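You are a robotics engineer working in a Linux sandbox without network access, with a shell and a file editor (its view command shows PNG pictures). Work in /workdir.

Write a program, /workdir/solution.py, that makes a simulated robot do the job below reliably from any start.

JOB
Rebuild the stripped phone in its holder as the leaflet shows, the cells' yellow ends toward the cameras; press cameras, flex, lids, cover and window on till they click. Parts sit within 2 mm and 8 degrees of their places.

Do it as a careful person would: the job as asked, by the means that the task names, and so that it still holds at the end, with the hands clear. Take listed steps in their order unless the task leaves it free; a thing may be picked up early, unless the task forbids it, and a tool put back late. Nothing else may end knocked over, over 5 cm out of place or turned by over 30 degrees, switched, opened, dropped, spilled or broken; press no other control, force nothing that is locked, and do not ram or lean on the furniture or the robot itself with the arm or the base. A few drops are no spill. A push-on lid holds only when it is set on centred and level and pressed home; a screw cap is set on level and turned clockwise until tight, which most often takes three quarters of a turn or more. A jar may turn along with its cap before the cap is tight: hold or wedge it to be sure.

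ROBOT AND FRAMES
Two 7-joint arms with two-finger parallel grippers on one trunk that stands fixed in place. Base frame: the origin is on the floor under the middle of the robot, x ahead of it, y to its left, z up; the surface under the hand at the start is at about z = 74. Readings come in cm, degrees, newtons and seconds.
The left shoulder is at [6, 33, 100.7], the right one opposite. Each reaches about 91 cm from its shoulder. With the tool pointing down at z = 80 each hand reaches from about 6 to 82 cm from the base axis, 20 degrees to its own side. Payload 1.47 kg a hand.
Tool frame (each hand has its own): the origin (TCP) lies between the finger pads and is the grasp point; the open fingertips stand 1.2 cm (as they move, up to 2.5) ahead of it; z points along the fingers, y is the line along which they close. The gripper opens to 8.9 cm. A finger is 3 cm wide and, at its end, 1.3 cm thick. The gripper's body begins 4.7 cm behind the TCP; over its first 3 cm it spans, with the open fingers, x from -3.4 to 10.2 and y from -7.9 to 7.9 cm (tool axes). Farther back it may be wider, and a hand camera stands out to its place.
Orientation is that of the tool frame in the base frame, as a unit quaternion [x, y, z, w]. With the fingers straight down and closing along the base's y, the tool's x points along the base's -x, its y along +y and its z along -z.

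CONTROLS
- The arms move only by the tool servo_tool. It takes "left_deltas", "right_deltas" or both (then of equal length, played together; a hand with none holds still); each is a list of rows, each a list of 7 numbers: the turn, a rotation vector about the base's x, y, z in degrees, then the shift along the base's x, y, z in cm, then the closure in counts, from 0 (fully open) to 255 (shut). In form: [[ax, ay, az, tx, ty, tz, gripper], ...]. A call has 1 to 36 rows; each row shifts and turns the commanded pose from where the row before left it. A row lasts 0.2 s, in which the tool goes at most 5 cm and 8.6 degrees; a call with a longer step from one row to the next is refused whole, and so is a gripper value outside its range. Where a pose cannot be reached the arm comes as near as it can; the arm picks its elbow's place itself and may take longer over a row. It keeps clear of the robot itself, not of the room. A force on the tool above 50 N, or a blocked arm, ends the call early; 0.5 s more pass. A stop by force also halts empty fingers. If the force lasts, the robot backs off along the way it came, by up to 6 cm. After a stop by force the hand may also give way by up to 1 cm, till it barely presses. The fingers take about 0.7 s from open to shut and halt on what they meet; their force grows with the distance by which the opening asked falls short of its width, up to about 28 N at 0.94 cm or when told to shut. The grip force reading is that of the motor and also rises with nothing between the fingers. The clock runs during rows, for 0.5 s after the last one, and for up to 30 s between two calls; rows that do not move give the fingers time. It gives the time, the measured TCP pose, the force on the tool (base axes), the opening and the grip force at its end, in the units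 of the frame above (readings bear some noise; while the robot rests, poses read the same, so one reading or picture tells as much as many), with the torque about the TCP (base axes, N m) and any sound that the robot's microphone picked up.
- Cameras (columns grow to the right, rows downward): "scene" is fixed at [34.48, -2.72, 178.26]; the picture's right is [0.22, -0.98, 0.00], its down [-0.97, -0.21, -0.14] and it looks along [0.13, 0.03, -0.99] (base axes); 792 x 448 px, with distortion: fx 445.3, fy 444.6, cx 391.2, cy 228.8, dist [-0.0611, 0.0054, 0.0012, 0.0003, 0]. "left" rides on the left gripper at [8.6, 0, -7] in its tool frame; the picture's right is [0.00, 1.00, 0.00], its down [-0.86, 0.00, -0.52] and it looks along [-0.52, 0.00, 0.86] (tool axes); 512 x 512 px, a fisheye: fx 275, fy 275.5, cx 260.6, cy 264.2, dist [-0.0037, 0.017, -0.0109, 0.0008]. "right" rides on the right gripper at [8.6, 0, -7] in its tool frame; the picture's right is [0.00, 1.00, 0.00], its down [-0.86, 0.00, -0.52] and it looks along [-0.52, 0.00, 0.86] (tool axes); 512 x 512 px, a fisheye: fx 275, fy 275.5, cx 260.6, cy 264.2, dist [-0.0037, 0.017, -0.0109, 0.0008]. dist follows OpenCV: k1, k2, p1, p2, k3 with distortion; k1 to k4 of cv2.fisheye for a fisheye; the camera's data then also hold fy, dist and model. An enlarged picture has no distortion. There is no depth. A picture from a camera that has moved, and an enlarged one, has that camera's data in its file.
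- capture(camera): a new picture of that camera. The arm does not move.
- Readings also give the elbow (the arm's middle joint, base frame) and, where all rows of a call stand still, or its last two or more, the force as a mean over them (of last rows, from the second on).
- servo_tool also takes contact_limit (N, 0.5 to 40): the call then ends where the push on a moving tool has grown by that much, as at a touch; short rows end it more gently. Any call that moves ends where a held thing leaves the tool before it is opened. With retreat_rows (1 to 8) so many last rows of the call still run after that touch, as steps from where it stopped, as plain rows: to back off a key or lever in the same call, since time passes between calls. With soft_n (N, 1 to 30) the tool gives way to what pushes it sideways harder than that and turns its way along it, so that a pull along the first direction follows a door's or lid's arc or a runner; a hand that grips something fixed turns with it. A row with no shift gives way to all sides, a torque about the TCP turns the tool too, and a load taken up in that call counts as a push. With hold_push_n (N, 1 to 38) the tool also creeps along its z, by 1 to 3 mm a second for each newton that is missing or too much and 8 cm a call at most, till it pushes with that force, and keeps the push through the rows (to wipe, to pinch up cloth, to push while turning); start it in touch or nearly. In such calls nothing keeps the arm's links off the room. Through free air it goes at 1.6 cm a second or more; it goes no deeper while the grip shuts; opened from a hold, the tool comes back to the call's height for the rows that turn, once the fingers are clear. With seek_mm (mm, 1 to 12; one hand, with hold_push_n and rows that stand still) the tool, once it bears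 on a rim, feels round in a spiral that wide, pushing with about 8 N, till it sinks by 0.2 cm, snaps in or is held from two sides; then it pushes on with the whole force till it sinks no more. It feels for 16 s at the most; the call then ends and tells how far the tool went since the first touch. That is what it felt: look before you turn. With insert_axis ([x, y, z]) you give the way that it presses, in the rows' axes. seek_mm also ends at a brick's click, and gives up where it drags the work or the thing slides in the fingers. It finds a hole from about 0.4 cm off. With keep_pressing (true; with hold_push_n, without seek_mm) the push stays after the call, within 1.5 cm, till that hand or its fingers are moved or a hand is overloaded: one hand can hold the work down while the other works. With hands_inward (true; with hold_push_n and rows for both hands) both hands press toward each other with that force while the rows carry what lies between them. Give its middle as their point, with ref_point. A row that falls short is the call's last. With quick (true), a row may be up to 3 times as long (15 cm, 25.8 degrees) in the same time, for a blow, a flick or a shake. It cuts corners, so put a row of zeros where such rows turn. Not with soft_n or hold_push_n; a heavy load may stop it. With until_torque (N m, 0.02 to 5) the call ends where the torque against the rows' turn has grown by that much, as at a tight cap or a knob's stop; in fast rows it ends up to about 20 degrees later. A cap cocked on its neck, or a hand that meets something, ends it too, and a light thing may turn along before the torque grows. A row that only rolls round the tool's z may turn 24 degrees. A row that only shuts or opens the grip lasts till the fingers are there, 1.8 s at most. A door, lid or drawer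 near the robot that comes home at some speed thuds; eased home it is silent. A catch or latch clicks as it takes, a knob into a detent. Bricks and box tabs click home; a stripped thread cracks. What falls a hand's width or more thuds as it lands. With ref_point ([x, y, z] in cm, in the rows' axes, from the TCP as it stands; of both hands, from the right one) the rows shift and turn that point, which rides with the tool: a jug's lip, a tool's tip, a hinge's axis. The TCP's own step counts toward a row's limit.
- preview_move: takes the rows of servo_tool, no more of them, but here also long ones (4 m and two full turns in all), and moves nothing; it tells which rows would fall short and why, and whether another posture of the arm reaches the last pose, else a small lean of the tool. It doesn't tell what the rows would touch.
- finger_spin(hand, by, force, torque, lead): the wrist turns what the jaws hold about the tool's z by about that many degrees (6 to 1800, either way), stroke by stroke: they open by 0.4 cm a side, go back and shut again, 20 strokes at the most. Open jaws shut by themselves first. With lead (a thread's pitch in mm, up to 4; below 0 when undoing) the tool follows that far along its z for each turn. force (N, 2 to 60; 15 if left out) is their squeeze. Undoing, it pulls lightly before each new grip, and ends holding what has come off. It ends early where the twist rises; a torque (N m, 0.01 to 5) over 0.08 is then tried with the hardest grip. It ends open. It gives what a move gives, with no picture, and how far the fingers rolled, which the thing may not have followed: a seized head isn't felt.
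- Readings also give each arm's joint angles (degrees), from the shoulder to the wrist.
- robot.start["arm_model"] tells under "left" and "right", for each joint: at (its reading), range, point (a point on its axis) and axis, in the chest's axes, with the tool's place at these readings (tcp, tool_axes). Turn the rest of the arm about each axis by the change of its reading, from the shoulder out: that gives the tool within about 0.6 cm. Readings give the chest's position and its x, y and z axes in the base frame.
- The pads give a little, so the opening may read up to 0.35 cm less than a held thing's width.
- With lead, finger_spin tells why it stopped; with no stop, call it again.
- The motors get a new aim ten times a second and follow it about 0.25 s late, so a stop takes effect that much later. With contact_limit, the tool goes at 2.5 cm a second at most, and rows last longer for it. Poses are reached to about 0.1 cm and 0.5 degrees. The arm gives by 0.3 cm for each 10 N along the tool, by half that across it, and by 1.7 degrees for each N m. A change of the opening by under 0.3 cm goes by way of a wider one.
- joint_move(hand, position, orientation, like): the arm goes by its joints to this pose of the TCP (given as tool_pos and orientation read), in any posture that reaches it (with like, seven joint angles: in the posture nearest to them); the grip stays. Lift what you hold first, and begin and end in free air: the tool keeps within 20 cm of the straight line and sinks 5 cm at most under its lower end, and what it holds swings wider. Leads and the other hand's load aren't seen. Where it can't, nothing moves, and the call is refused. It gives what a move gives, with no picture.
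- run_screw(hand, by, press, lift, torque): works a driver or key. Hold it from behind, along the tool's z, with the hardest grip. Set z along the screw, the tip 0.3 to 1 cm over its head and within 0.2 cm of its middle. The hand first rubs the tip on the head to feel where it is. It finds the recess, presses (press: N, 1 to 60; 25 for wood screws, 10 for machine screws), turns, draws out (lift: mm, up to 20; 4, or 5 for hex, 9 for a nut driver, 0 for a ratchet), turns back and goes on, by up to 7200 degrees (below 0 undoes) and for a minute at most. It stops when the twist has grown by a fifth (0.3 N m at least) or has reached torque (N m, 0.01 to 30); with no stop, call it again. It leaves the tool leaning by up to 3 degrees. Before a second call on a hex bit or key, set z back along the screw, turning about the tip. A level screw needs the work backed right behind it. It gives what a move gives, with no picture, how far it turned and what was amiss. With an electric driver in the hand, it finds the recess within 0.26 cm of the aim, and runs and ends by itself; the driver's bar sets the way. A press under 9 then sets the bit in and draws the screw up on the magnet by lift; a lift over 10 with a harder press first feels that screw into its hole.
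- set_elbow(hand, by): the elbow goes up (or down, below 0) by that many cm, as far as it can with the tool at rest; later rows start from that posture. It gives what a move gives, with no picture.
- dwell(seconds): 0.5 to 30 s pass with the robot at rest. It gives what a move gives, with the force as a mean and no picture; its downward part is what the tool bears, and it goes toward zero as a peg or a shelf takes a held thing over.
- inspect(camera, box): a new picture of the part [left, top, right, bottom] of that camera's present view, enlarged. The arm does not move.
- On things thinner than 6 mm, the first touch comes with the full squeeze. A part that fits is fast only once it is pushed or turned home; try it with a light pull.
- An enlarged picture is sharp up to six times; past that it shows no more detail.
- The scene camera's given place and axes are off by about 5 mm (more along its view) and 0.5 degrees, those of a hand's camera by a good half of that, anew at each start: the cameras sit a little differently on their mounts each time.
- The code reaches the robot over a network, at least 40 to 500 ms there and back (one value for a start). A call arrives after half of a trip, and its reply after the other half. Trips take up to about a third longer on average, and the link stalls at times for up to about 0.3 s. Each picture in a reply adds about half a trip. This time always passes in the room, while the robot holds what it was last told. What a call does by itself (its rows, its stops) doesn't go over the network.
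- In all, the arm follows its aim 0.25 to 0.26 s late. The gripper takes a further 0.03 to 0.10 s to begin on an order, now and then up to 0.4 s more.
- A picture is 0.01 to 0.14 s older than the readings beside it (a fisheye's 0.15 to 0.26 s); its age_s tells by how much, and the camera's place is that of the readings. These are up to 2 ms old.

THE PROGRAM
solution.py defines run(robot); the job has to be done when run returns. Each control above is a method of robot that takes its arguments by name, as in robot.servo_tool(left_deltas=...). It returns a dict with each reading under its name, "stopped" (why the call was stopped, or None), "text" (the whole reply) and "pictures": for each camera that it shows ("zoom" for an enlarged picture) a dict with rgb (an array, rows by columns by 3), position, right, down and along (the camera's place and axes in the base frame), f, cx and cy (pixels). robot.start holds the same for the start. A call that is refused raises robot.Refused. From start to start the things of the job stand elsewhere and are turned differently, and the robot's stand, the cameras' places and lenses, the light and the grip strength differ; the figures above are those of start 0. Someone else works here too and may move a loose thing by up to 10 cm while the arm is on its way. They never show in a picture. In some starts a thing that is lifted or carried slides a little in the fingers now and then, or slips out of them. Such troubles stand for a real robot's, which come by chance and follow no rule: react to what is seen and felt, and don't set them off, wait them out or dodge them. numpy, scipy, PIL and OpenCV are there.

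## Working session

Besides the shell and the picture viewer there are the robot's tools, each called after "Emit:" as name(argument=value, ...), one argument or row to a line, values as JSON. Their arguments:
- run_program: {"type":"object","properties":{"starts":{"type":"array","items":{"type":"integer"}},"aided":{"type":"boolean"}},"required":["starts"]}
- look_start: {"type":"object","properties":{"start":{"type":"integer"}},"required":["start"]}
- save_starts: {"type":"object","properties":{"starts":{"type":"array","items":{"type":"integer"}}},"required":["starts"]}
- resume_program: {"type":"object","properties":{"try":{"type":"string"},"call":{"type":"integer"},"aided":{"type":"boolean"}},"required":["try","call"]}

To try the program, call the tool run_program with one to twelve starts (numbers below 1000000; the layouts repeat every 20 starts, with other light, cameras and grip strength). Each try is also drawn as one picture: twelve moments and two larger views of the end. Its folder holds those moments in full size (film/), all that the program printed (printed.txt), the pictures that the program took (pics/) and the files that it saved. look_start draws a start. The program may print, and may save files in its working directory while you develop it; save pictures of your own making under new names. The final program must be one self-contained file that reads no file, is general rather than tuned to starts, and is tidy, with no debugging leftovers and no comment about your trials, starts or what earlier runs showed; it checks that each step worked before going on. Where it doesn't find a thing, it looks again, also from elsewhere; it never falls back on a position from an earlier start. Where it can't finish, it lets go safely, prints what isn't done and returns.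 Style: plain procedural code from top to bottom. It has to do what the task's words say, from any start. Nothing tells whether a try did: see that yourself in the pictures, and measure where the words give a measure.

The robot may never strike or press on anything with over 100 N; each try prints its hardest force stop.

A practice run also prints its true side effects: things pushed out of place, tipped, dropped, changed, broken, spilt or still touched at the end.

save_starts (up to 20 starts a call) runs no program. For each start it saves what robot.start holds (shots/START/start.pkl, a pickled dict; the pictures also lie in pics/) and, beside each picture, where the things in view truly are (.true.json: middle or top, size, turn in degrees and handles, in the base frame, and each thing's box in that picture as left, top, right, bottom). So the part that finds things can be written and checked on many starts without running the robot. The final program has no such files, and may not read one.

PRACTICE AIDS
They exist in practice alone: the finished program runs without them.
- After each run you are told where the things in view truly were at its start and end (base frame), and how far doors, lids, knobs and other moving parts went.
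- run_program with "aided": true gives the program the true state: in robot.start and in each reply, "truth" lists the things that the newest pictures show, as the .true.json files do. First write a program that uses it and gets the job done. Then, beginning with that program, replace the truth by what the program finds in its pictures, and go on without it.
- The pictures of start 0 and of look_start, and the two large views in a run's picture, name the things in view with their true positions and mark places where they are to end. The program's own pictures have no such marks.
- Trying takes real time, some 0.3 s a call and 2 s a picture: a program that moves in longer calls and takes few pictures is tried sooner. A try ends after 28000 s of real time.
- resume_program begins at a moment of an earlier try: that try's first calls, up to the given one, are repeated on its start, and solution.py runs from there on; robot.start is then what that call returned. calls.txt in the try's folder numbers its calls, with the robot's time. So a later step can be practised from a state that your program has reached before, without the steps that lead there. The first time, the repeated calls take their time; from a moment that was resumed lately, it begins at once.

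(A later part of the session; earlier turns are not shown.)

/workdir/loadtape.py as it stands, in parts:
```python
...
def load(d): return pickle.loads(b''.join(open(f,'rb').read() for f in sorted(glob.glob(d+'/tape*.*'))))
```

```bash
cd /workdir && for d in runs/047_start*; do echo "== $d: $(awk '{ $1="";$2="";$3=""; print }' $d/calls.txt | sed 's/^ *//' | cut -c1-70 | sort | uniq -c | sort -rn | tr '\n' ';' | cut -c1-400)"; done; tail -1 runs/047_start*/calls.txt | grep -v '^$' | paste - -
```

```text
== runs/047_start260:     307 servo_tool;    188 inspect;    136 joint_move;
== runs/047_start261:     285 servo_tool;    173 inspect;    164 joint_move;
== runs/047_start262:     302 servo_tool;    182 inspect;    160 joint_move;
== runs/047_start263:     319 servo_tool;    200 inspect;    150 joint_move;
== runs/047_start264:     292 servo_tool;    174 inspect;    154 joint_move;
== runs/047_start265:     288 servo_tool;    181 inspect;    133 joint_move;
== runs/047_start266:     307 servo_tool;    184 inspect;    154 joint_move;
== runs/047_start267:     289 servo_tool;    177 joint_move;    171 inspect;
== runs/047_start268:     382 servo_tool;    220 inspect;    214 joint_move;
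== runs/047_start269:     319 servo_tool;    182 inspect;    172 joint_move;
== runs/047_start270:     307 servo_tool;    189 inspect;    169 joint_move;
== runs/047_start271:     272 servo_tool;    164 joint_move;    160 inspect;tail: option used in invalid context -- 1
```

View /workdir/runs/047_start268/film.png

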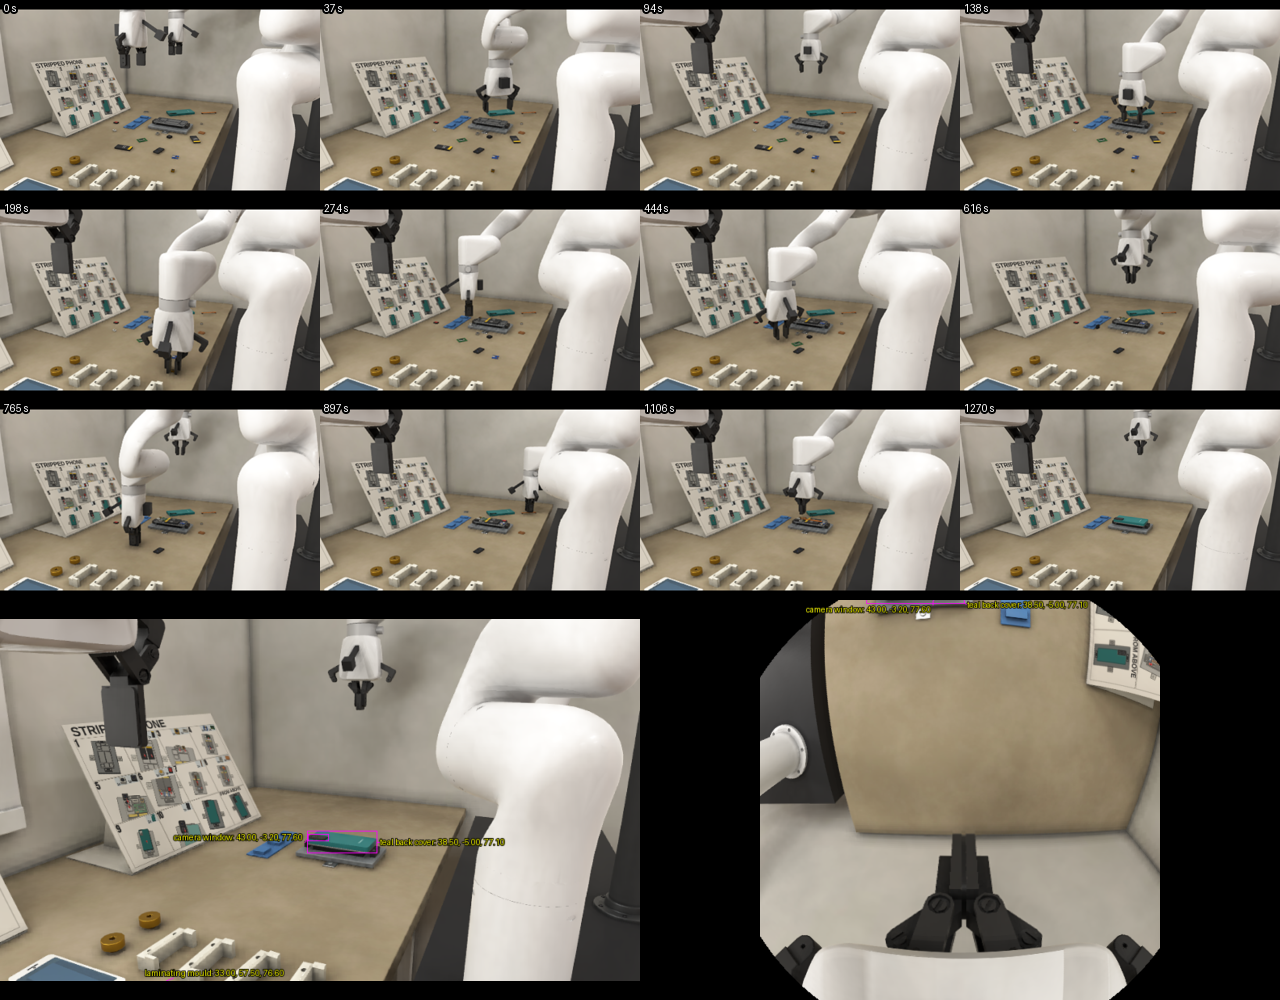

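```bash
cd /workdir && ls runs/047_start268/pics | head -8; ls runs/047_start268/pics | wc -l; f=$(ls runs/047_start268/pics/*.json | sed -n 50p); echo $f; cat $f | head -40; ls src; grep -n "^def " solution.py | wc -l; grep -n "print(" solution.py
```

```text
000_left.json
000_left.png
000_right.json
000_right.png
000_scene.json
000_scene.png
004_zoom.json
004_zoom.png
446
runs/047_start268/pics/158_zoom.json
{"position": [24.88, 33.85, 84.49], "right": [0.9897, 0.1429, 0.0006], "down": [0.1219, -0.8468, 0.5177], "along": [0.0745, -0.5124, -0.8555], "f": 1603.4, "cx": 259.5, "cy": -22.1, "age_s": 0.233}a_head.py
b_shapes.py
c_geometry.py
d_fit.py
e_search.py
f_arm.py
g_look.py
h_handle.py
i_place.py
j_run.py
178
1396:def footprint(thing, margin):
1414:    points = np.r_[footprint(thing, 0.3), [middle_of(thing)]]
1600:    if top_under(footprint(thing, 0.1), solids_of(SHAPES["holder"], job["holder"]), 0.0) > grip["point"][2, 3] + 0.6:
1745:    ring = np.concatenate([footprint(thing, margin) for margin in (0.3, 1.0, 1.7)])
1906:    points = np.r_[footprint(thing, 0.2), footprint(thing, 0.0) / 2 + middle_of(thing) / 2]
2193:        print(f"Stopped: {trouble}. Not done:", ", ".join(seat for seat in SEATS if seat not in job["filled"]))
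```

```bash
cd /workdir && sed -n 1560,2194p solution.py | cut -c1-170 | head -c 29500
```

```text
    """Grip the thing as planned and lift it. Gives its pose in the hand's frame, or None."""
    hand, grip, name, depth = plan["hand"], plan["take"], thing["name"], plan["depth"]
    radius = MODELS[name]["radius"] + 0.9
    goal = hand_at(grip, depth)
    there = hand is job["busy"] and np.abs(above(job, goal) - hand["aim"]).max() < 0.3
    if not there and travel(job, hand, above(job, goal)):
        return None
    move(job, hand, above(job, goal), grip["wide"] + SLACK + 0.3 * (not thing["flat"]), rest=0)
    move(job, hand, shifted(goal, UP * (depth + 0.5 + 2 * grip["slant"])), step=0.5, contact_limit=5)

    # Centre the fingers on the part as it lies now.
    view = look_at(job, hand, middle_of(thing), radius)
    doubt = (0.3, 0.3, 0.05, 0.2, 0.2, 3) if thing["flat"] else (0.3, 0.3, 0.1, 1, 1, 2)
    pose, share = track([view], name, thing["pose"], doubt, (0.3, *FINE))
    if share < 0.45:
        job["failed"].append(goal)
        return None
    miss = (pose @ inverse(thing["pose"]) @ goal - view["hand"])[:3, 3]
    twist = wrap(yaw_of(pose) - yaw_of(thing["pose"])) * (period_of(name) > 1)
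    goal = pose_at(hand["aim"][:3, 3] + miss, axes=turn(UP * twist) @ hand["aim"][:3, :3])
    move(job, hand, at_height(goal, hand["aim"][2, 3]), rest=0)

    # Take the depth from a touch on what the part lies on, where the fingers have room for that.
    spare, bearing, thing["touched"] = grip["room"] - depth, {}, True
    if thing["flat"] and spare < 0.4:
        move(job, hand, shifted(goal, -UP * (spare + 0.3)), step=0.1, contact_limit=2)
        if spare > 0.12:
            move(job, hand, shifted(hand["aim"], UP * spare), rest=0)
        else:
            depth, bearing = grip["room"], dict(wait=4, hold_push_n=1.5, insert_axis=[0, 0, -1])
    else:
        move(job, hand, goal, step=0.1, contact_limit=2)
    blocked = hand["aim"][2, 3] > goal[2, 3] + depth + 0.2
    if not blocked:
        move(job, hand, width=grip["width"] * np.cos(grip["slant"]) - SQUEEZE, rest=3, **bearing)
    if blocked or not holding(hand) or width_of(hand) > grip["wide"] + 0.25 + grip["slant"]:
        job["failed"].append(goal)
        return None

    # What lies partly under the phone is drawn out first.
    if top_under(footprint(thing, 0.1), solids_of(SHAPES["holder"], job["holder"]), 0.0) > grip["point"][2, 3] + 0.6:
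        outward = np.sign(grip["offset"]) * upright(goal)[:3, 0]
        move(job, hand, shifted(hand["aim"], 0.9 * outward + 0.15 * UP), step=0.15, rest=0)
    move(job, hand, shifted(hand["aim"], UP * 1.2), step=0.4)
    held = inverse(hand_at(grip, depth - 0.02)) @ thing["pose"] @ pose_at(NONE, grip["skew"])
    if thing["flat"] and not grip["skew"]:
        view = look_at(job, hand, apply(hand["aim"] @ held, UP * 0.3), radius)
        pose, share = track([view], name, view["hand"] @ held, (0.2, 0.2, 0.04, 1, 1, 1.5), (0.25, *FINE))
        held = inverse(view["hand"]) @ pose if share > 0.45 else None
    return held if holding(hand) else None


def let_go(job, hand):
    """Open the fingers a little and lift them clear."""
    move(job, hand, width=max(width_of(hand) + 0.4, hand["asked"]), rest=2)
    move(job, hand, shifted(hand["aim"], UP * 1.0), step=0.5, rest=0)
    rise(job, hand)


def table_spots(job):
    """Points on the part of the table where things may be laid."""
    return on_table(job, job["holder"])[:3, 3] + grid(range(-13, 12, 2), range(-30, 27, 2))


def free_places(job, hand, thing, held, suits):
    """Poses of the hand that would lay the held thing on bare table that suits it, away from where
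    it lay: the roomiest and nearest first."""
    solids, middle = obstacles(job, thing) + solids_of(SHAPES[thing["name"]], thing["pose"]), job["holder"][:3, 3]
    _, _, length, width = SHAPES[thing["name"]][0][:4]
    spots = table_spots(job) - UP * held[2, 3]
    beyond = np.maximum(np.linalg.norm(spots[:, :2] - SHOULDER[:2] * (1, -1), axis=1) - 62, 0)
    spots = spots[np.argsort(np.linalg.norm(spots - hand["aim"][:3, 3], axis=1) + 10 * beyond)]
    yaws = sorted(range(0, 360, 20), key=lambda yaw: abs(wrap(yaw - yaw_of(hand["aim"]))))
    for margin in (3.0, 1.8, 0.8):
        area = grid(*(np.arange(-side / 2 - margin, side / 2 + margin + 0.2, 0.4) for side in (length, width)))
        for spot in spots:
            if top_under(spot + 0.7 * margin * AROUND, solids, 0.0):
                continue
            for pose in (pose_at(spot, yaw) for yaw in yaws):
                lying = on_table(job, pose @ held)
                points = apply(lying, area)
                bare = points[:, 0].min() > middle[0] - 19 and not top_under(points, solids, 0.0)
                if bare and strain(job, hand, pose) < 0.15 and suits(lying):
                    yield pose


def lower(job, hand, z):
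    """Bring the hand down till what it holds touches, at about the height z."""
    move(job, hand, at_height(hand["aim"], z + 2.0), step=1.0, rest=0, contact_limit=4)
    move(job, hand, at_height(hand["aim"], z - 1.0), step=0.15, contact_limit=2)


def anywhere(pose):
    return True


def lay_down(job, hand, thing, held, suits=anywhere):
    """Lay the held thing on a free place, one that suits it if there is any. Gives its new sighting;
    if it is lost on the way, looks for it and gives None."""
    places = chain(free_places(job, hand, thing, held, suits), free_places(job, hand, thing, held, anywhere))
    pose = next(places, at_height(hand["aim"], table_level(job) - held[2, 3]))
    forget(job, thing)
    travel(job, hand, above(job, pose))
    if holding(hand):
        lower(job, hand, pose[2, 3])
    kept, lying = holding(hand), on_table(job, hand["aim"] @ held)
    let_go(job, hand)
    if not kept:
        look_for(job, part_of(thing), lying[:3, 3])
        return None
    job["loose"].insert(0, dict(name=thing["name"], pose=lying, score=0.95))
    return job["loose"][0]


def clear_sightings(job, thing):
    """Forget a part that has been taken up, and the poorer readings of it."""
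    job["loose"] = [other for other in others(job, thing)
                    if other["score"] > 0.5 or not covers(thing, middle_of(other), 0.5)]


def top_of(name, pose, along=0.0):
    """A level pose on the top of the part, at a share of its length from the middle."""
    x, y, length, _, _, _, top, _ = max(SHAPES[name], key=lambda block: block[6])
    return upright(pose @ pose_at((x + along * length, y, top)))


def bring_tips(job, choices):
    """Bring a hand's shut fingertips over the best of the choices, each a cost and a pose for the
    tips. Gives that choice with its hand and the hand's pose, as a list; empty if no hand gets there."""
    plans = [dict(choice, hand=hand, pose=shifted(choice["tips"], UP * tip_drop(0)))
             for choice in choices for hand in job["hands"]]
    plan = cheapest(dict(plan, cost=plan["cost"] + strain(job, plan["hand"], plan["pose"])) for plan in plans)
    if plan is None or travel(job, plan["hand"], above(job, plan["pose"])):
        return []
    move(job, plan["hand"], width=0, rest=0)
    return [plan]


def press(job, spot, solids, force, drag=NONE):
    """Press on the spot with shut fingertips, so that they miss the solids as far as may be. With a
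    drag, slide what is there that far."""
    prints, choices = grid(np.linspace(-1.65, 1.65, 12), np.linspace(-1.35, 1.35, 10)), []
    for yaw in QUARTERS:
        for offset in grid((0, -0.5, 0.5, -1, 1, -1.5, 1.5), (0, -0.6, 0.6, -1.2, 1.2)):
            tips = spot @ pose_at(NONE, yaw) @ pose_at(offset)
            room = tips[2, 3] - top_under(apply(tips, prints), solids, 0.0)
            cost = max(0.15 - room, 0) * 4 + 0.05 * np.linalg.norm(offset) + 0.5 * (np.abs(offset).max() > 1.1)
            choices.append(dict(cost=cost, tips=tips))
    for plan in bring_tips(job, choices):
        hand = plan["hand"]
        move(job, hand, shifted(plan["pose"], UP * 1.2), step=0.5, rest=0, contact_limit=force)
        move(job, hand, shifted(plan["pose"], -UP * (0.5 + force / 30)), step=0.1, contact_limit=force)
        if drag.any():
            goal = shifted(hand["aim"], drag + 0.05 * unit(drag))
            move(job, hand, goal, step=0.04, wait=3, rest=3, hold_push_n=force)
            move(job, hand, shifted(hand["aim"], UP * 0.5), step=0.05, rest=0)
        rise(job, hand)


def push(job, thing, solids, way):
    """Push the thing square-on with the side of the shut fingertips, as nearly along the way as
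    lets them pass over the solids."""
    length, width, top = *SHAPES[thing["name"]][0][2:4], MODELS[thing["name"]]["height"]
    stroke, choices = 2.8 + max(length, width) / 4, []
    swept = grid(np.arange(-1.7, stroke + 1.7, 0.3), np.linspace(-1.7, 1.7, 12))
    for yaw, aside in product(QUARTERS, (0, -0.3, 0.3)):
        along, across = (length, width) if yaw % 180 == 0 else (width, length)
        edge = upright(thing["pose"] @ pose_at(UP * top, yaw) @ pose_at((-along / 2, aside * across, 0)))
        tips = edge @ pose_at((-2.0, 0, 0))
        room = edge[2, 3] - top_under(apply(tips, swept), solids, table_level(job)) - 0.2
        cost = 4 * max(0.3 - room, 0) + 0.5 * (1 - way @ edge[:3, 0]) ** 2 + 0.5 * abs(aside)
        tips = shifted(tips, -UP * min(room, 0.6))
        choices += [dict(cost=cost, tips=tips @ pose_at(NONE, roll), way=edge[:3, 0]) for roll in QUARTERS]
    for plan in bring_tips(job, choices):
        hand = plan["hand"]
        if not move(job, hand, plan["pose"], step=0.3, contact_limit=3)["stopped"]:
            move(job, hand, shifted(hand["aim"], stroke * plan["way"]), step=0.1, contact_limit=5)
            move(job, hand, shifted(hand["aim"], -0.5 * plan["way"]), rest=0)
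        rise(job, hand)


def slide_clear(job, thing):
    """Slide the thing away from what stands highest round it: under the fingertips or, if it is
    large and slopes, before them. Where one has not moved it, the other is tried."""
    solids, middle = obstacles(job, thing), middle_of(thing)
    ring = np.concatenate([footprint(thing, margin) for margin in (0.3, 1.0, 1.7)])
    heights = [top_under(point[None], solids, table_level(job)) - table_level(job) for point in ring]
    inward = unit(job["holder"][:3, 3] - middle + (0.1, 0, 0))
    way = unit((heights @ unit(middle - ring) + 0.01 * inward) * (1, 1, 0))
    slopes = MODELS[thing["name"]]["radius"] > 2.5 and tilt_of(thing["pose"]) > 8
    if sum(np.linalg.norm(middle - old) < 0.8 for old in job["slid"]) % 2 != slopes:
        push(job, thing, solids, way)
    else:
        press(job, top_of(thing["name"], thing["pose"]), solids, 3, 2.5 * way)
    job["slid"].append(middle)
    job["failed"] = [old for old in job["failed"] if not covers(thing, old[:3, 3], 1.5)]
    thing.update(pose=shifted(thing["pose"], 1.2 * way), score=0.49, touched=True)
    thing.pop("flat")


def failures_at(job, thing):
    return sum(covers(thing, old[:3, 3], 1.5) for old in job["failed"])


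def set_aside(job, thing, suits=anywhere, favoured=None):
    """Take the thing from wherever it lies, and lay it flat where there is room round it. If there
    is no grip with room for the fingers, or it has slipped them twice, only slide it clear. Gives
    its new sighting if it was laid down."""
    plan = plan_taking(job, thing, favoured)
    if plan and plan["lack"] > 0.05 and MODELS[thing["name"]]["radius"] < 1.6:
        skews = range(-42, 43, 6) if period_of(thing["name"]) > 1 else (0, 5, -5)
        plan = plan_taking(job, thing, favoured, 0.3, skews)
    if plan is None or plan["lack"] > 0.2 or failures_at(job, thing) >= 2:
        slide_clear(job, thing)
    elif (held := take(job, thing, plan)) is None:
        thing.pop("flat")
        let_go(job, plan["hand"])
    else:
        clear_sightings(job, thing)
        return lay_down(job, plan["hand"], thing, held, suits)
    return None


# ---------------------------------------------------------------------------------------------
# Righting a part that has fallen over
# ---------------------------------------------------------------------------------------------
# The hand takes the part with a corner of its fingers while it leans far to one side, and sets it
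# down leaning to the other. That rolls the part onto its next face. A slender part is stood on its
# end a little past the upright, so that it tips on by itself.

FAR_LEAN, CAMERA_LEAN = 65, 39      # as far as the hand's body and its camera clear the table


@cache
def hull_of(width):
    """Points on those sides of the hand that come low when it leans."""
    def line(x, half, z):
        return grid((x,), np.linspace(-half, half, 2 + int(2.5 * half))) + UP * z

    fingers = [line(x, width / 2 + 2 + max(z, 0), z) for x in (-1.5, 1.5) for z in np.arange(-2, 4.7, 0.8)]
    camera = [line(x, 2.5, 6) for x in np.arange(-10.2, -3, 0.8)]
    body = [line(-3.4, 7, 4.7)] + [line(3.4 + z // 12, 7, z) for z in np.arange(4.7, 29, 1.5)]
    box = [line(5.5, 2.5, z) for z in np.arange(8, 12, 0.9)]
    return np.concatenate(fingers + camera + body + box)


def hand_clear(job, pose, width, solids):
    """Whether the leaning hand keeps off the robot, the leaflet, the wall and all on the table."""
    points = apply(pose, hull_of(width))
    x, y, _ = (points - job["holder"][:3, 3]).T
    low = points[:, 2] < travel_height(job)
    inside = points[:, 0].min() > 20 and x.max() < 21 and y.min() > -40 and y[low].max() < 33
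    return inside and not hidden(points - UP * 0.4, points + UP, solids).any()


def plan_rolling(job, name, pose, solids):
    """The best hand and grip for rolling a shape over where it lies at the pose, or None. Rolls
    toward the right come first, so that one carries on from the other; only a flex on its side
    shows which way its top is."""
    body, top, plans = BY_THE_ENDS.get(name, SHAPES[name][0]), MODELS[name]["height"], []
    step = 180 if "on its" in name else 15 if period_of(name) == 1 else 90
    for yaw in range(180 * (name == "flex on its side"), 360, step):
        length, width = body[2:4] if yaw % 180 == 0 else body[3:1:-1]
        slender = length > 6 * top or "board" in name
        inside = np.clip(length - 2.4, min(length - 0.15, 0.8 if period_of(name) == 1 else 0.5), 3.2)
        offset = length / 2 - inside - FINGER_WIDTH / 2 * np.cos(np.radians(FAR_LEAN))
        point = pose @ pose_at((*body[:2], top), yaw) @ pose_at((offset, 0, 0))
        grip = dict(yaw=yaw, skew=0, offset=offset, point=point, width=width, wide=width, room=top, slant=0)
        fits = np.degrees(np.arcsin(min((length - inside + 0.3) / FINGER_WIDTH, 1)))
        back, hanging = min(fits, CAMERA_LEAN if slender else 90 - FAR_LEAN), max(length - inside - 2.4, 0)
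        start, end = hand_at(leaned(grip, FAR_LEAN), top), hand_at(leaned(grip, -back), top - hanging)
        if not holds_across(name, width) or not all(hand_clear(job, stage, width, solids) for stage in (start, end)):
            continue
        for hand in job["hands"]:
            if hand["side"] * pose[1, 3] > -8 and within_reach(job, hand, start):
                cost = sum(strain(job, hand, stage) for stage in (start, upright(start), *stages(start, end)))
                cost += (yaw_of(start) < 0) - slender * length
                plans.append(dict(cost=cost, hand=hand, take=leaned(grip, FAR_LEAN), depth=top, start=start, end=end))
    return cheapest(plans)


def widened(solids, margin):
    return [(box, half + (margin, margin, 0.2)) for box, half in solids]


def make_room(job, thing):
    """Of the places on the right where the thing could be rolled on a bare table, clear the one at
    which the fewest parts are in the way."""
    def in_the_way(plan, other):
        solids = widened(solids_of(SHAPES[other["name"]], other["pose"]), 3.5)
        return not all(hand_clear(job, plan[stage], plan["take"]["width"], solids) for stage in ("start", "end"))

    parts = [other for other in believed(job) if other is not thing and other["name"] != "rest"]
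    fixed = widened(obstacles(dict(job, loose=[other for other in believed(job) if other["name"] == "rest"])), 2.5)
    spots = [spot for spot in table_spots(job) if spot[1] < job["holder"][1, 3] - 8]
    poses = [pose_at(spot, yaw) for spot in spots for yaw in range(0, 180, 20)]
    plans = [plan for pose in poses if (plan := plan_rolling(job, thing["name"], pose, fixed))]
    plan = cheapest(dict(plan, cost=plan["cost"] + sum(in_the_way(plan, other) for other in parts)) for plan in plans)
    for other in parts:
        if plan and in_the_way(plan, other) and look_closely(job, other):
            set_aside(job, other, lambda pose: not in_the_way(plan, dict(other, pose=pose)))


def roll_over(job, thing):
    """Roll the thing onto its next face. Where there is no room for that, or the grip has failed,
    move it to a better place, and if there is none, make one."""
    def plan_at(pose, margin=0.2):
        return plan_rolling(job, thing["name"], pose, widened(solids, margin))

    def roomy(pose):
        return all(plan_at(pose @ pose_at(NONE, yaw), 1.2) for yaw in (-5, 5))

    solids = obstacles(job, thing)
    plan = thing["flat"] and not failures_at(job, thing) and plan_at(thing["pose"])
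    if not plan:
        laid = set_aside(job, thing, roomy, favoured=job["hands"][0])
        if laid and not plan_at(laid["pose"]):
            make_room(job, laid)
        return
    hand, height = plan["hand"], max(travel_height(job), plan["end"][2, 3] + 3)
    if take(job, thing, plan) is not None:
        move(job, hand, at_height(hand["aim"], height), step=1.0, rest=0)
        if not lean_to(job, hand, at_height(plan["end"], height)):
            lower(job, hand, plan["end"][2, 3])
    let_go(job, hand)
    forget(job, thing)
    look_for(job, part_of(thing), middle_of(thing))


# ---------------------------------------------------------------------------------------------
# Fitting a part
# ---------------------------------------------------------------------------------------------

def sight_held(job, hand, name, held):
    """From one view of both, the held part's pose in the phone's frame, how far it has slid in
    the fingers, and how well the view bears that out."""
    model = MODELS[name]
    view = look_at(job, hand, apply(hand["aim"] @ held, UP * 0.2), model["radius"] + 2.2)
    pose, score = track([view], name, view["hand"] @ held, (0.1, 0.1, 0.03, 1, 1, 1))
    phone, share = sight_phone(job, view, solids_of(model["blocks"], pose, 0.06))
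    return inverse(phone) @ pose, np.linalg.norm((pose - view["hand"] @ held)[:3, 3]), min(score, share)


def clearance(job, seat, plan):
    """How high over its seat the part can be moved about without touching anything."""
    thing = dict(name=SEATS[seat][0], pose=seat_pose(job, seat))
    points = np.r_[footprint(thing, 0.2), footprint(thing, 0.0) / 2 + middle_of(thing) / 2]
    return max(top_under(points, obstacles(job), 0.0) - thing["pose"][2, 3], plan["gap"]) + 0.22


def clicked(job, seat):
    return seat in CLICKING and job["clicks"] > 0


def line_up(job, hand, seat, target, held):
    """Bring the held part to a pose in the phone's frame. Gives whether it is still well held."""
    name = SEATS[seat][0]
    for attempt in range(8):
        if clicked(job, seat):
            break
        seen, slid, score = sight_held(job, hand, name, held)
        if slid > 0.15 or score < 0.4 or not holding(hand):
            return False
        miss = job["holder"][:3, :3] @ (target - seen)[:3, 3]
        twist = wrap(yaw_of(target) - yaw_of(seen)) * (period_of(name) > 1)
        worst = np.abs(miss[:2]).max() + np.radians(abs(twist)) * MODELS[name]["radius"] / 2
        if worst < 0.045 + 0.008 * attempt and score > 0.6 - 0.05 * attempt:
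            break
        lean = turn(np.r_[0.2 * np.cos(2.4 * attempt), 0.2 * np.sin(2.4 * attempt), 0])
        part = apply(hand["aim"] @ held, NONE)
        axes = lean @ turn(UP * (yaw_of(hand["aim"]) + twist))
        move(job, hand, pose_at(part + miss * (0.85, 0.85, 0.5) - axes @ held[:3, 3], axes=axes))
    return True


def put_in(job, seat, plan, held):
    """Carry the held part to its seat, line it up and set it down. Gives whether that was done."""
    hand, name = plan["hand"], SEATS[seat][0]
    yaw = plan["put"]["yaw"] + (yaw_of(held) if period_of(name) == 1 else -plan["take"]["yaw"])
    clear = clearance(job, seat, plan)
    target = pose_at(np.add(SEATS[seat][1], UP * clear), yaw)
    goal = job["holder"] @ target @ inverse(held)
    goal = pose_at(goal[:3, 3], yaw_of(goal))
    if travel(job, hand, above(job, goal)):
        return False
    if move(job, hand, goal, step=0.5, contact_limit=4)["stopped"] and not holding(hand):
        return False
    for attempt in range(4):
        if not line_up(job, hand, seat, target, held):
            return False
        start = hand["aim"]
        move(job, hand, shifted(start, -UP * (clear + 0.3)), step=0.08, contact_limit=3)
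        if clicked(job, seat):
            break
        seen, _, _ = sight_held(job, hand, name, held)
        sunk = seen[2, 3] - SEATS[seat][1][2] < 0.05
        if sunk or attempt == 3 or np.abs((seen - target)[:2, 3]).max() < 0.085 + 0.01 * attempt:
            break
        move(job, hand, shifted(start, job["holder"][:3, :3] @ (target - seen)[:3, 3] * (0.5, 0.5, 0)))
    let_go(job, hand)
    return True


def sight_seated(job, hand, seat):
    """The part's pose in the frame of its seat, from a slanting view and a steep one, and how
    well they bear that out."""
    name, place = SEATS[seat][0], seat_pose(job, seat)
    model, solids = MODELS[name], phone_solids(job, -0.02)
    rise(job, hand, OPENING)
    views = [look_at(job, hand, place[:3, 3], model["radius"] + 2.2)]
    views += second_view(job, hand, views[0], place[:3, 3], model["radius"] + 2.2)
    for view in views:
        back = job["holder"] @ inverse(sight_phone(job, view, solids_of(model["blocks"], place, 0.25))[0])
        view["pose"] = back @ view["pose"]
    edges = model["edges"][model["edges"][:, 0, 2] > 0.3]
    shifts = [NONE, UP * 0.13, *(turn(UP * yaw) @ (far, 0, 0.15) for yaw in range(0, 360, 45) for far in (0.2, 0.45))]
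    pose, share = fit_among(views, edges, model["blocks"], place, (0.3, 0.3, 0.3, 6, 6, 4), solids, shifts)
    return inverse(place) @ pose, share


def settle(job, seat):
    """Slide the part into its seat if it rides on a wall, and press it home where the job asks
    for that or it stands proud. Gives whether it sits; a part that clicks must have been heard to."""
    name, place, presses = SEATS[seat][0], seat_pose(job, seat), 0
    spots = (0, 0.4, -0.4) if MODELS[name]["radius"] > 3.5 else (0,)
    for _ in range(6):
        if not clicked(job, seat):
            off, share = sight_seated(job, job["busy"], seat)
            miss, twist = np.hypot(*off[:2, 3]), abs(wrap(yaw_of(off), period_of(name)))
            if share < 0.5 or miss > 0.8 or twist > 15:
                return False
            level = off[2, 3] < 0.085 and highest_corner(name, off) < 0.15 and tilt_of(off) < 6.5
            if seat not in CLICKING and miss < 0.12 and twist < 5 and level:
                return True
            if miss > 0.12:
                away = job["holder"][:3, :3] @ off[:3, 3] * (1, 1, 0)
                press(job, top_of(name, shifted(place, away)), phone_solids(job), 3, -away)
                continue
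        presses += 1
        for spot in spots:
            press(job, top_of(name, place, spot), phone_solids(job), min(12 * presses, 25))
        if clicked(job, seat):
            return True
    return False


# ---------------------------------------------------------------------------------------------
# The job
# ---------------------------------------------------------------------------------------------

def look_closely(job, thing, seat=None):
    """Measure the thing from over its likely grip, or else from near by. Gives whether it is there.
    If not, it is forgotten; and if the fingers have been at it, they may have tipped it over."""
    plan = (seat and thing["name"] in FALLEN and plan_fitting(job, thing, seat)) or plan_taking(job, thing)
    choices = [(hand, pose) for hand in job["hands"] for pose in viewpoints(job, hand, middle_of(thing))]
    if plan:
        choices.insert(0, (plan["hand"], above(job, hand_at(plan["take"], 0.4))))
    choices.sort(key=lambda choice: screened(job, choice[1], middle_of(thing)))
    hand = next((hand for hand, pose in choices if not travel(job, hand, pose)), None)
    if hand and measure(job, hand, thing):
        return True
    forget(job, thing)
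    if thing.get("touched"):
        look_for(job, part_of(thing), middle_of(thing))
    return False


def merit_of(job, thing):
    """A sighting's score, halved where it may be only a poorer reading of another."""
    shared = any(other["score"] > thing["score"] and may_be_misread(thing, other) for other in believed(job))
    return thing["score"] / (1 + shared)


def confirm(job, seat, least):
    """The best sighting of the seat's part that a close look bears out, or None."""
    while True:
        own = [thing for thing in job["loose"] if part_of(thing) == SEATS[seat][0]]
        thing = max(own, key=lambda thing: merit_of(job, thing), default=None)
        if thing is None or merit_of(job, thing) <= least:
            return None
        if look_closely(job, thing, seat):
            return thing
        if thing["score"] > 0.45:
            job["missed"] = middle_of(thing)


def stray(job, part):
    """The lost part, measured, if it lies where the holder has changed; else None."""
    job["loose"] = [thing for thing in job["loose"] if part_of(thing) != part or not thing.get("stray")]
    hand, pose, before = job["noted"]
    view = holder_view(job, hand, pose)
    for patch in changed_patches(before, view["raster"])[:2]:
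        patch = apply(job["holder"], patch)
        middle, (length, width), yaw = cv2.minAreaRect(patch[:, :2].astype(np.float32))
        level = top_under(np.array([(*middle, 0)]), obstacles(job), table_level(job))
        pose = pose_at((*middle, level), yaw + 90 * (width > length))
        thing = dict(name=part, pose=pose, score=1.0, stray=True, change=dict(view, patch=patch))
        job["loose"].insert(0, thing)
        if look_closely(job, thing):
            return thing
    return None


def views_by_distance(job, point):
    """The views that cover all the table within reach, the nearest to the point first."""
    def distance(choice):
        return np.linalg.norm((choice[2] - point)[:2]) + 6 * (choice[0] is not job["busy"])

    return sorted(grid_views(job, (28, 16, 2, -12)), key=distance)


def spread_out(job):
    """Lay aside every part that leans or lies on something, the highest first, and look at what
    was under it."""
    for _ in range(12):
        for thing in believed(job):
            doubtful = thing["name"] == "cover" or thing["score"] < 0.5 or crowded(job, thing)
            if doubtful and thing["name"] != "rest" and "flat" not in thing:
                look_closely(job, thing)
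        raised = [thing for thing in believed(job) if not thing.get("flat", True)]
        if not raised:
            return
        thing = max(raised, key=lambda thing: middle_of(thing)[2])
        place = middle_of(thing)
        for other in believed(job):
            if other is not thing and np.linalg.norm(middle_of(other) - place) < MODELS[thing["name"]]["radius"] + 4:
                other.pop("flat", None)
        set_aside(job, thing)
        glance(job, *views_by_distance(job, place)[0])


def locate(job, seat):
    """Find the seat's part: where it was seen, else from one view after another, else under the cover."""
    thing = confirm(job, seat, 0.45)
    for choice in views_by_distance(job, job["missed"]):
        if thing is None:
            glance(job, *choice)
            thing = confirm(job, seat, 0.3)
    thing = thing or confirm(job, seat, 0.15)
    cover = None if thing or "cover" not in wanted(job) else confirm(job, "cover", 0.4)
    if cover:
        place = middle_of(cover)
        set_aside(job, cover)
        glance(job, *views_by_distance(job, place)[0])
        thing = confirm(job, seat, 0.15)
    return thing


def fetch_and_fit(job, thing, seat, plan):
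    """Take the part to its seat as planned. Gives whether it sits."""
    hand = plan["hand"]
    held = take(job, thing, plan)
    if held is None:
        let_go(job, hand)
        return False
    clear_sightings(job, thing)
    job["clicks"] = 0
    placed = put_in(job, seat, plan, held)
    if placed and settle(job, seat):
        return True
    if holding(hand):
        lay_down(job, hand, thing, held)
    else:
        look_for(job, thing["name"], (seat_pose(job, seat) if placed else hand["aim"])[:3, 3])
    return False


def at_seat(job, thing, seat):
    """Whether the thing has fallen nearly into its seat."""
    off = inverse(seat_pose(job, seat)) @ thing["pose"]
    return np.hypot(*off[:2, 3]) < 0.6 and abs(wrap(yaw_of(off), period_of(thing["name"]))) < 12 and tilt_of(off) < 15


def install(job, seat):
    """Find the seat's part, lay it right way up where there is room if need be, and fit it. What
    has fallen on the holder comes first. Gives whether the part sits."""
    part, job["clicks"], searches = SEATS[seat][0], 0, 0
    note_holder(job)
    for _ in range(24):
        thing = (part in job["lost"] and stray(job, part)) or locate(job, seat)
        if thing is None:
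            searches 
```

```bash
cd /workdir && grep -n "def look_for" -A32 solution.py | cut -c1-150; grep -n "def glance" -A22 solution.py | cut -c1-150; grep -n "def look_at" -A25 solution.py | cut -c1-150; grep -n "def note_holder" -A16 solution.py | cut -c1-150; grep -n "def holder_view" -A16 solution.py | cut -c1-150; sed -n 2140,2194p solution.py
```

```text
1222:def look_for(job, part, point):
1223-    """Look down on the place where the part was lost or left to fall."""
1224-    job["lost"].add(part)
1225-    job["missed"] = point
1226-    for choice in overhead(job, point, nearer_first(job, point)):
1227-        glance(job, *choice)
1228-
1229-
1230-def holder_view(job, hand, pose):
1231-    """A view of the holder from the pose overhead, with its colours at the points of the raster."""
1232-    travel(job, hand, pose)
1233-    view = look_at(job, hand, job["holder"][:3, 3], SURVEY_RADIUS)
1234-    colours = sample(view["rgb"], project(view, apply(job["holder"], RASTER))[0])
1235-    return dict(view, raster=cv2.GaussianBlur(colours, (0, 0), 1.2))
1236-
1237-
1238-def note_holder(job):
1239-    """Keep a picture of the holder as it is now, to tell later what has fallen on it."""
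1240-    hands = sorted(job["hands"], key=lambda hand: hand is not job["busy"])
1241-    hand, pose, _ = overhead(job, job["holder"][:3, 3], hands)[0]
1242-    job["noted"] = hand, pose, holder_view(job, hand, pose)["raster"]
1243-
1244-
1245-def changed_patches(before, now):
1246-    """Where two pictures of the holder differ by more than a shift, brightness and glare: patches,
1247-    each as its points in the phone's frame, the largest first."""
1248-    now, points, near = now[8:-8, 8:-8], RASTER[8:-8, 8:-8], np.ones((3, 3), np.uint8)
1249-    column, row = cv2.minMaxLoc(cv2.matchTemplate(before, now, cv2.TM_CCOEFF_NORMED))[3]
1250-    before = before[row:row + now.shape[0], column:column + now.shape[1]]
1251-    before, now = np.minimum((before, now * np.median(before / (now + 1), (0, 1))), 215)
1252-    change = np.maximum(now - cv2.dilate(before, near), cv2.erode(before, near) - now).max(2)
1253-    changed = ndimage.binary_opening(change > 30, near)
1254-    labels, count = ndimage.label(ndimage.binary_dilation(changed, iterations=12))
1217:def glance(job, hand, pose, point):
1218-    if not travel(job, hand, pose):
1219-        remember(job, [look_at(job, hand, point, SURVEY_RADIUS)])
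1220-
1221-
1222-def look_for(job, part, point):
1223-    """Look down on the place where the part was lost or left to fall."""
1224-    job["lost"].add(part)
1225-    job["missed"] = point
1226-    for choice in overhead(job, point, nearer_first(job, point)):
1227-        glance(job, *choice)
1228-
1229-
1230-def holder_view(job, hand, pose):
1231-    """A view of the holder from the pose overhead, with its colours at the points of the raster."""
1232-    travel(job, hand, pose)
1233-    view = look_at(job, hand, job["holder"][:3, 3], SURVEY_RADIUS)
1234-    colours = sample(view["rgb"], project(view, apply(job["holder"], RASTER))[0])
1235-    return dict(view, raster=cv2.GaussianBlur(colours, (0, 0), 1.2))
1236-
1237-
1238-def note_holder(job):
1239-    """Keep a picture of the holder as it is now, to tell later what has fallen on it."""
925:def look_at(job, hand, middle, radius):
926-    """An enlarged view of what lies within the radius of a point."""
927-    lens, size = hand["lens"], hand["lens"]["rgb"].shape[0]
928-    x, y, z = apply(inverse(hand["aim"] @ hand["mount"]), middle)
929-    off = np.hypot(x, y) + 1e-6
930-    pixel = np.array([lens["cx"], lens["cy"]]) + lens["f"] * np.arctan2(off, z) * np.array([x, y]) / off
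931-    half = int(np.clip(lens["f"] * np.arctan2(radius, np.hypot(off, z)), 42, 150))
932-    corner = np.clip(pixel - half, 0, size - 2 * half).astype(int)
933-    return picture_of(job, hand, (*corner, *(corner + 2 * half)))
934-
935-
936-# ---------------------------------------------------------------------------------------------
937-# Looking about
938-# ---------------------------------------------------------------------------------------------
939-# The job is a dict of all that is known:
940-#   robot, hands    and busy, the hand that is over the work
941-#   holder          the pose of the phone in its holder; noted, a picture of it from before this step
942-#   filled          the seats that are done; clicks, how many were heard for the part in hand
943-#   loose           the things seen so far, each a dict of name, pose and score; of flat, once it is
944-#                   measured; and of touched, once the fingers have been at it
945-#   lost            the parts that fell; missed, the place where one was last looked for in vain
946-#   failed          the hand's poses at grips that failed; slid, the places that things were slid from
947-
948-OVERVIEW_BOX, FINGERS_BOX = (130, 40, 390, 300), (112, 140, 412, 440)
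949-SURVEY_RADIUS = 11.5
950-DRAB = ("black", "silver", "white")     # colours that the holder has too
1238:def note_holder(job):
1239-    """Keep a picture of the holder as it is now, to tell later what has fallen on it."""
1240-    hands = sorted(job["hands"], key=lambda hand: hand is not job["busy"])
1241-    hand, pose, _ = overhead(job, job["holder"][:3, 3], hands)[0]
1242-    job["noted"] = hand, pose, holder_view(job, hand, pose)["raster"]
1243-
1244-
1245-def changed_patches(before, now):
1246-    """Where two pictures of the holder differ by more than a shift, brightness and glare: patches,
1247-    each as its points in the phone's frame, the largest first."""
1248-    now, points, near = now[8:-8, 8:-8], RASTER[8:-8, 8:-8], np.ones((3, 3), np.uint8)
1249-    column, row = cv2.minMaxLoc(cv2.matchTemplate(before, now, cv2.TM_CCOEFF_NORMED))[3]
1250-    before = before[row:row + now.shape[0], column:column + now.shape[1]]
1251-    before, now = np.minimum((before, now * np.median(before / (now + 1), (0, 1))), 215)
1252-    change = np.maximum(now - cv2.dilate(before, near), cv2.erode(before, near) - now).max(2)
1253-    changed = ndimage.binary_opening(change > 30, near)
1254-    labels, count = ndimage.label(ndimage.binary_dilation(changed, iterations=12))
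1230:def holder_view(job, hand, pose):
1231-    """A view of the holder from the pose overhead, with its colours at the points of the raster."""
1232-    travel(job, hand, pose)
1233-    view = look_at(job, hand, job["holder"][:3, 3], SURVEY_RADIUS)
1234-    colours = sample(view["rgb"], project(view, apply(job["holder"], RASTER))[0])
1235-    return dict(view, raster=cv2.GaussianBlur(colours, (0, 0), 1.2))
1236-
1237-
1238-def note_holder(job):
1239-    """Keep a picture of the holder as it is now, to tell later what has fallen on it."""
1240-    hands = sorted(job["hands"], key=lambda hand: hand is not job["busy"])
1241-    hand, pose, _ = overhead(job, job["holder"][:3, 3], hands)[0]
1242-    job["noted"] = hand, pose, holder_view(job, hand, pose)["raster"]
1243-
1244-
1245-def changed_patches(before, now):
1246-    """Where two pictures of the holder differ by more than a shift, brightness and glare: patches,
        if thing is None:
            searches += 1
            if searches == 3:
                break
            look_for(job, part, job["holder"][:3, 3])
        elif thing["name"] != part:
            roll_over(job, thing)
        elif at_seat(job, thing, seat) and settle(job, seat):
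            forget(job, thing)
            return True
        elif not thing["flat"] or (plan := plan_fitting(job, thing, seat)) is None:
            set_aside(job, thing)
        elif fetch_and_fit(job, thing, seat, plan):
            return True
    return False


def prepare(job):
    """Find the holder, measure both cameras on it, and look over the table."""
    right, left = job["hands"]
    park(job, left)
    job["holder"] = find_holder(job, right)
    seen = calibrate(job, right)
    park(job, right)
    find_holder(job, left)
    holder = mean_pose(seen + calibrate(job, left))
    job.update(holder=pose_at(holder[:3, 3], yaw_of(holder)), missed=holder[:3, 3])
    survey(job)


def withdraw(job):
    """Set down whatever the busy hand still holds, and take the hand away from the work."""
    hand = job["busy"]
    if hand is None or job["holder"] is None:
        return
    if holding(hand):
        move(job, hand, at_height(hand["aim"], table_level(job) + 1.5), step=0.3, contact_limit=3)
        let_go(job, hand)
    park(job, hand)


def run(robot):
    hands = [new_hand(robot.start, name) for name in ("right", "left")]
    job = dict(robot=robot, hands=hands, busy=None, holder=None, noted=None, filled=[], clicks=0,
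               loose=[], lost=set(), missed=None, failed=[], slid=[])
    try:
        prepare(job)
        spread_out(job)
        for seat in SEATS:
            if not install(job, seat):
                raise RuntimeError(f"the {seat} could not be fitted")
            job["filled"].append(seat)
    except (RuntimeError, robot.Refused) as trouble:
        print(f"Stopped: {trouble}. Not done:", ", ".join(seat for seat in SEATS if seat not in job["filled"]))
    withdraw(job)
```

```bash
cd /workdir && python3 - <<'E'
import json,glob,os
for s in (271,268):
    rows=[]
    for f in sorted(glob.glob(f'runs/047_start{s}/pics/*_zoom.json')):
        d=json.load(open(f)); rows.append(f"{os.path.basename(f)[:3]}:{d['f']:.0f}@{d['position'][2]:.0f}")
    print(s,' '.join(rows))
E
```

```text
271 004:374@111 008:374@91 009:355@91 014:374@91 015:355@91 020:374@111 024:374@91 025:355@91 029:374@91 030:355@91 032:361@101 035:361@101 039:361@101 041:361@101 044:361@101 047:361@101 050:361@101 052:361@101 060:374@101 066:374@101 068:374@101 070:374@101 073:374@101 075:374@101 077:374@101 080:1396@89 082:1347@89 086:398@88 091:1390@85 111:374@101 113:341@101 118:850@89 121:820@84 127:747@84 132:545@86 134:545@86 139:694@89 142:695@89 144:341@101 146:839@89 149:820@84 155:747@84 161:545@86 163:545@86 165:545@86 170:694@89 173:695@89 176:341@101 181:1645@89 184:1613@84 190:1585@85 195:1028@87 198:1028@86 203:1256@89 205:1259@89 213:336@101 217:1650@89 221:1610@84 226:1580@85 231:992@87 234:992@86 239:1206@89 241:1208@89 244:341@101 248:1403@88 252:1477@84 257:1368@85 262:846@87 264:846@87 266:846@86 271:1019@89 273:1047@89 276:341@101 280:1076@88 283:1105@85 288:1035@85 293:706@87 295:706@86 300:854@89 302:853@89 305:341@101 308:1647@89 312:1618@85 318:1596@85 322:1018@87 324:1018@87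 326:1018@87 329:1018@86 334:1233@89 336:1208@89 343:341@101 349:1571@89 354:1618@85 360:1596@85 366:952@87 368:952@87 370:952@87 374:1145@89 376:1144@89 385:341@101 390:1645@88 393:1622@84 399:1601@85 404:1019@87 406:1019@87 408:1019@86 412:1236@89 414:1256@89 417:341@101 421:1493@89 424:1585@84 429:1459@85 434:895@87 436:895@87 438:895@87 442:1086@89 446:1084@89 450:341@101 454:714@89 457:687@84 462:623@85 468:471@87 470:471@87 472:471@87 476:591@89 478:591@89 496:341@101 499:1342@88 502:1442@84 507:1338@85 514:828@87 516:828@87 520:998@89 523:1011@89 533:341@101 536:1373@89 540:1469@84 545:1356@85 550:847@87 552:847@87 556:1027@88 558:1012@89 567:341@101 572:395@89 575:351@84 581:332@84 586:331@87 588:331@86 593:361@88 596:362@89 614:341@101 617:1075@88 621:1064@84 626:995@85 631:671@87 633:671@87 635:671@87 637:671@87 641:786@89 643:787@89
268 004:374@111 008:374@91 009:355@91 014:374@91 015:355@91 020:374@111 024:374@91 025:355@91 028:374@91 029:355@91 032:365@101 034:365@101 038:365@101 040:365@101 043:365@101 046:365@101 049:365@101 051:365@101 058:383@101 062:383@101 064:383@101 066:383@101 069:383@101 071:383@101 073:383@101 078:399@89 083:341@101 088:850@88 093:824@84 099:761@85 105:552@86 107:552@86 109:552@86 112:552@86 117:706@88 120:698@89 122:341@101 124:864@89 128:824@84 134:761@84 138:552@86 140:552@86 146:697@89 148:698@89 150:341@101 155:1650@89 158:1603@84 164:1566@85 168:1099@86 171:1099@86 173:1099@86 175:1099@86 180:1329@88 183:1329@89 191:341@101 196:1647@88 200:1596@84 205:1560@85 212:383@101 214:341@101 218:1625@89 220:1601@89 225:1555@86 240:341@101 243:1647@88 246:1650@89 250:1596@84 256:1560@85 260:1018@86 262:1018@87 264:1018@87 266:1018@86 271:1222@89 274:1204@89 277:341@101 280:1403@88 284:1467@84 290:1389@85 295:852@87 297:852@87 299:852@87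 301:852@87 303:852@87 305:852@87 308:852@86 313:1030@89 315:1041@89 318:341@101 321:1094@89 325:1117@84 331:1111@89 333:1116@88 338:365@101 342:1057@89 345:1073@85 350:1003@85 356:1076@89 361:1073@84 366:1003@85 371:674@87 373:674@87 375:674@86 380:822@89 383:824@89 385:336@101 387:1650@88 391:1603@85 396:1576@85 401:1003@87 403:1003@86 408:1199@88 410:1181@89 425:336@101 428:1533@89 431:1603@85 437:1573@85 442:365@101 444:336@101 446:365@101 450:1500@88 453:1533@89 462:1613@85 467:1601@86 481:336@101 483:1498@89 485:1498@89 492:1471@89 497:1500@88 510:365@101 512:336@101 515:1533@89 517:1533@88 521:1603@85 528:1573@85 532:926@87 534:926@87 536:926@87 541:1098@89 543:1098@89 550:336@101 553:1647@88 557:1610@84 562:1576@85 566:989@87 568:989@87 570:989@87 574:1203@89 576:1204@89 578:336@101 581:1434@89 584:1533@85 590:1408@85 595:859@87 597:859@87 599:859@87 601:859@87 603:859@87 607:1046@89 609:1059@89 611:336@101 618:735@89 622:689@85 627:630@85 632:474@87 634:474@87 636:474@87 640:592@89 642:592@88 660:341@101 665:1375@89 668:1467@84 673:1352@85 677:836@87 691:1375@89 694:1467@84 699:1352@85 703:834@87 705:834@87 707:834@87 709:834@87 711:834@87 715:995@89 718:1021@89 729:341@101 732:1373@89 735:1491@84 740:1368@85 745:854@87 747:854@87 749:854@87 751:854@87 753:854@87 757:1023@89 759:1022@89 768:341@101 773:399@88 776:352@84 782:324@85 787:323@87 789:323@87 791:323@87 793:323@87 795:323@87 818:341@101 822:1076@89 825:1095@84 830:1004@85 834:383@101 836:341@101 839:1057@88 841:1057@89 844:1074@84 850:1002@85 854:683@87 856:683@87 858:683@87 860:683@87 862:683@87 866:793@88 868:792@89
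```

```bash
cd /workdir && python3 - <<'E'
import json,glob,os
for s in range(260,272):
    P=[]
    for f in sorted(glob.glob(f'runs/047_start{s}/pics/*_zoom.json')):
        d=json.load(open(f)); P.append((int(os.path.basename(f)[:3]),d['f'],d['position'][2]))
    # runs of high views after the first close look
    i=next(k for k in range(12,len(P)) if P[k][2]<95)
    runs=[];cur=[];prev=None;seq=''
    for k in range(i,len(P)):
        n,f,z=P[k]
        seq+= 'H' if z>95 else ('o' if z>87.6 else '.')
        if z>95: cur.append(n)
        else:
            if len(cur)>1: runs.append(cur)
            cur=[]
    print(s,'high',seq.count('H'),'multi',runs); print('   ',seq.replace('H',' H'))
E
```

```text
260 high 16 multi [[109, 112]]
    oooooo. H Ho.......oo Ho........oo Ho....oo Ho....oo Ho....oo Ho..........oo Ho.....oo Ho.....oo Ho.....oo Ho.....oo Ho......oo Ho......oo Ho.....oo Ho..o.......oo Ho...........oo
261 high 16 multi [[122, 124]]
    ooooo. H Ho.......oo Ho........oo Ho....oo Ho......oo Ho......oo Ho....oo Ho.....oo Ho.....oo Ho....oo Ho.......oo Ho.....oo Ho.......oo Ho......oo Ho... Ho......oo
262 high 17 multi []
    ooooooo. Hoo. Ho Ho....oo Ho.......oo Ho....oo Ho......oo Ho.....oo Ho.....oo Ho...... Ho.......oo Ho......oo Ho......oo Ho........oo Ho.....oo Hoo........oo Ho..... Ho....oo
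263 high 16 multi []
    o Ho...............oooo Ho........oo Ho.oo Ho.....oo Ho....oo Ho....oo Ho.....oo Ho..........oo Ho....oo Ho....oo Ho.......oooooo Ho.........oo Ho.......oo Ho......oo Ho........oo Ho.......oo
264 high 15 multi []
    o Ho......oo Ho........oo Ho........oo Ho....oo Ho........oo Ho......oo Ho..... Ho......oo Ho....oooo Ho.......oo Ho.......oo Ho....oo Ho........oo Ho.... Ho.....oo
265 high 15 multi []
    o Ho......oo Ho......oo Ho.....oo Ho......oo Ho........oo Ho.....oo Ho....... Ho......oo Ho.......oo Ho.......oo Ho........oo Hoo......oo Ho.....oo Ho........ Ho........oo
266 high 16 multi [[105, 108]]
    ooo. H Ho......oo Ho.......oo Ho....oo Ho........oo Ho........oo Ho.....oo Ho....oo Ho.......oo Ho.....oo Ho......oo Ho..o.....oo Ho.....oo Ho........oo Ho.......oo Ho......oo
267 high 16 multi [[119, 123]]
    ooo. H Ho.....oo Ho.......oo Ho.....oo Ho........oo Ho.....oo Ho.....oo Ho... Ho.....oo Ho........oo Ho......oo Ho....oo Ho.......oo Hoo....oooo Ho....oo Ho....oo
268 high 27 multi [[212, 214], [442, 444, 446], [510, 512], [834, 836]]
    o Ho......oo Ho....oo Ho......oo Ho.. H Hoo. Hoo......oo Ho.........oo Ho.oo Ho..o.....oo Ho....oo Ho.. H H Hoo.. Hoooo H Hoo.....oo Ho.....oo Ho.......oo Ho.....oo Ho...o.......oo Ho.......oo Ho....... Ho.. H Hoo.......oo
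269 high 20 multi [[157, 162], [232, 237]]
    ooooooo. Hoo. H. H Ho.o.......oo Ho.. H Hoo.....oo Ho......oo Ho......oo Ho.....oo Ho......oo Ho... Ho....oo Ho.......oo Ho.....oo Ho....oo Ho......oo Ho.....oo Ho.... Ho....oo
270 high 17 multi [[121, 123]]
    ooooooo. H Ho....oo Ho.....oo Ho......oo Ho..........oo Ho.oo Ho.....oo Ho.......oo Ho.... Ho.....oo Ho......oo Ho.....oooo Ho.....oo Ho.......oo Ho..........oo Ho......oo Ho.....oo
271 high 16 multi [[111, 113]]
    ooo. H Ho....oo Ho.....oo Ho....oo Ho....oo Ho.....oo Ho....oo Ho......oo Ho.....oo Ho.....oo Ho.....oo Ho.....oo Ho....oo Ho....oo Ho....oo Ho......oo
```

```bash
cd /workdir && python3 - <<'E'
from PIL import Image, ImageDraw
ns=[205,212,218,225,240,246, 325,331,338,350,356,366, 437,442,450,467,481,497, 510,521,673,677,830,834]
W=256
im=Image.new('RGB',(6*W,4*W))
for k,n in enumerate(ns):
    p=Image.open(f'runs/047_start268/pics/{n:03d}_zoom.png').convert('RGB').resize((W,W))
    ImageDraw.Draw(p).text((4,4),str(n),fill=(255,255,0))
    im.paste(p,(k%6*W,k//6*W))
im.save('tmp/sheet268.png')
E
```

```text
(no output)
```

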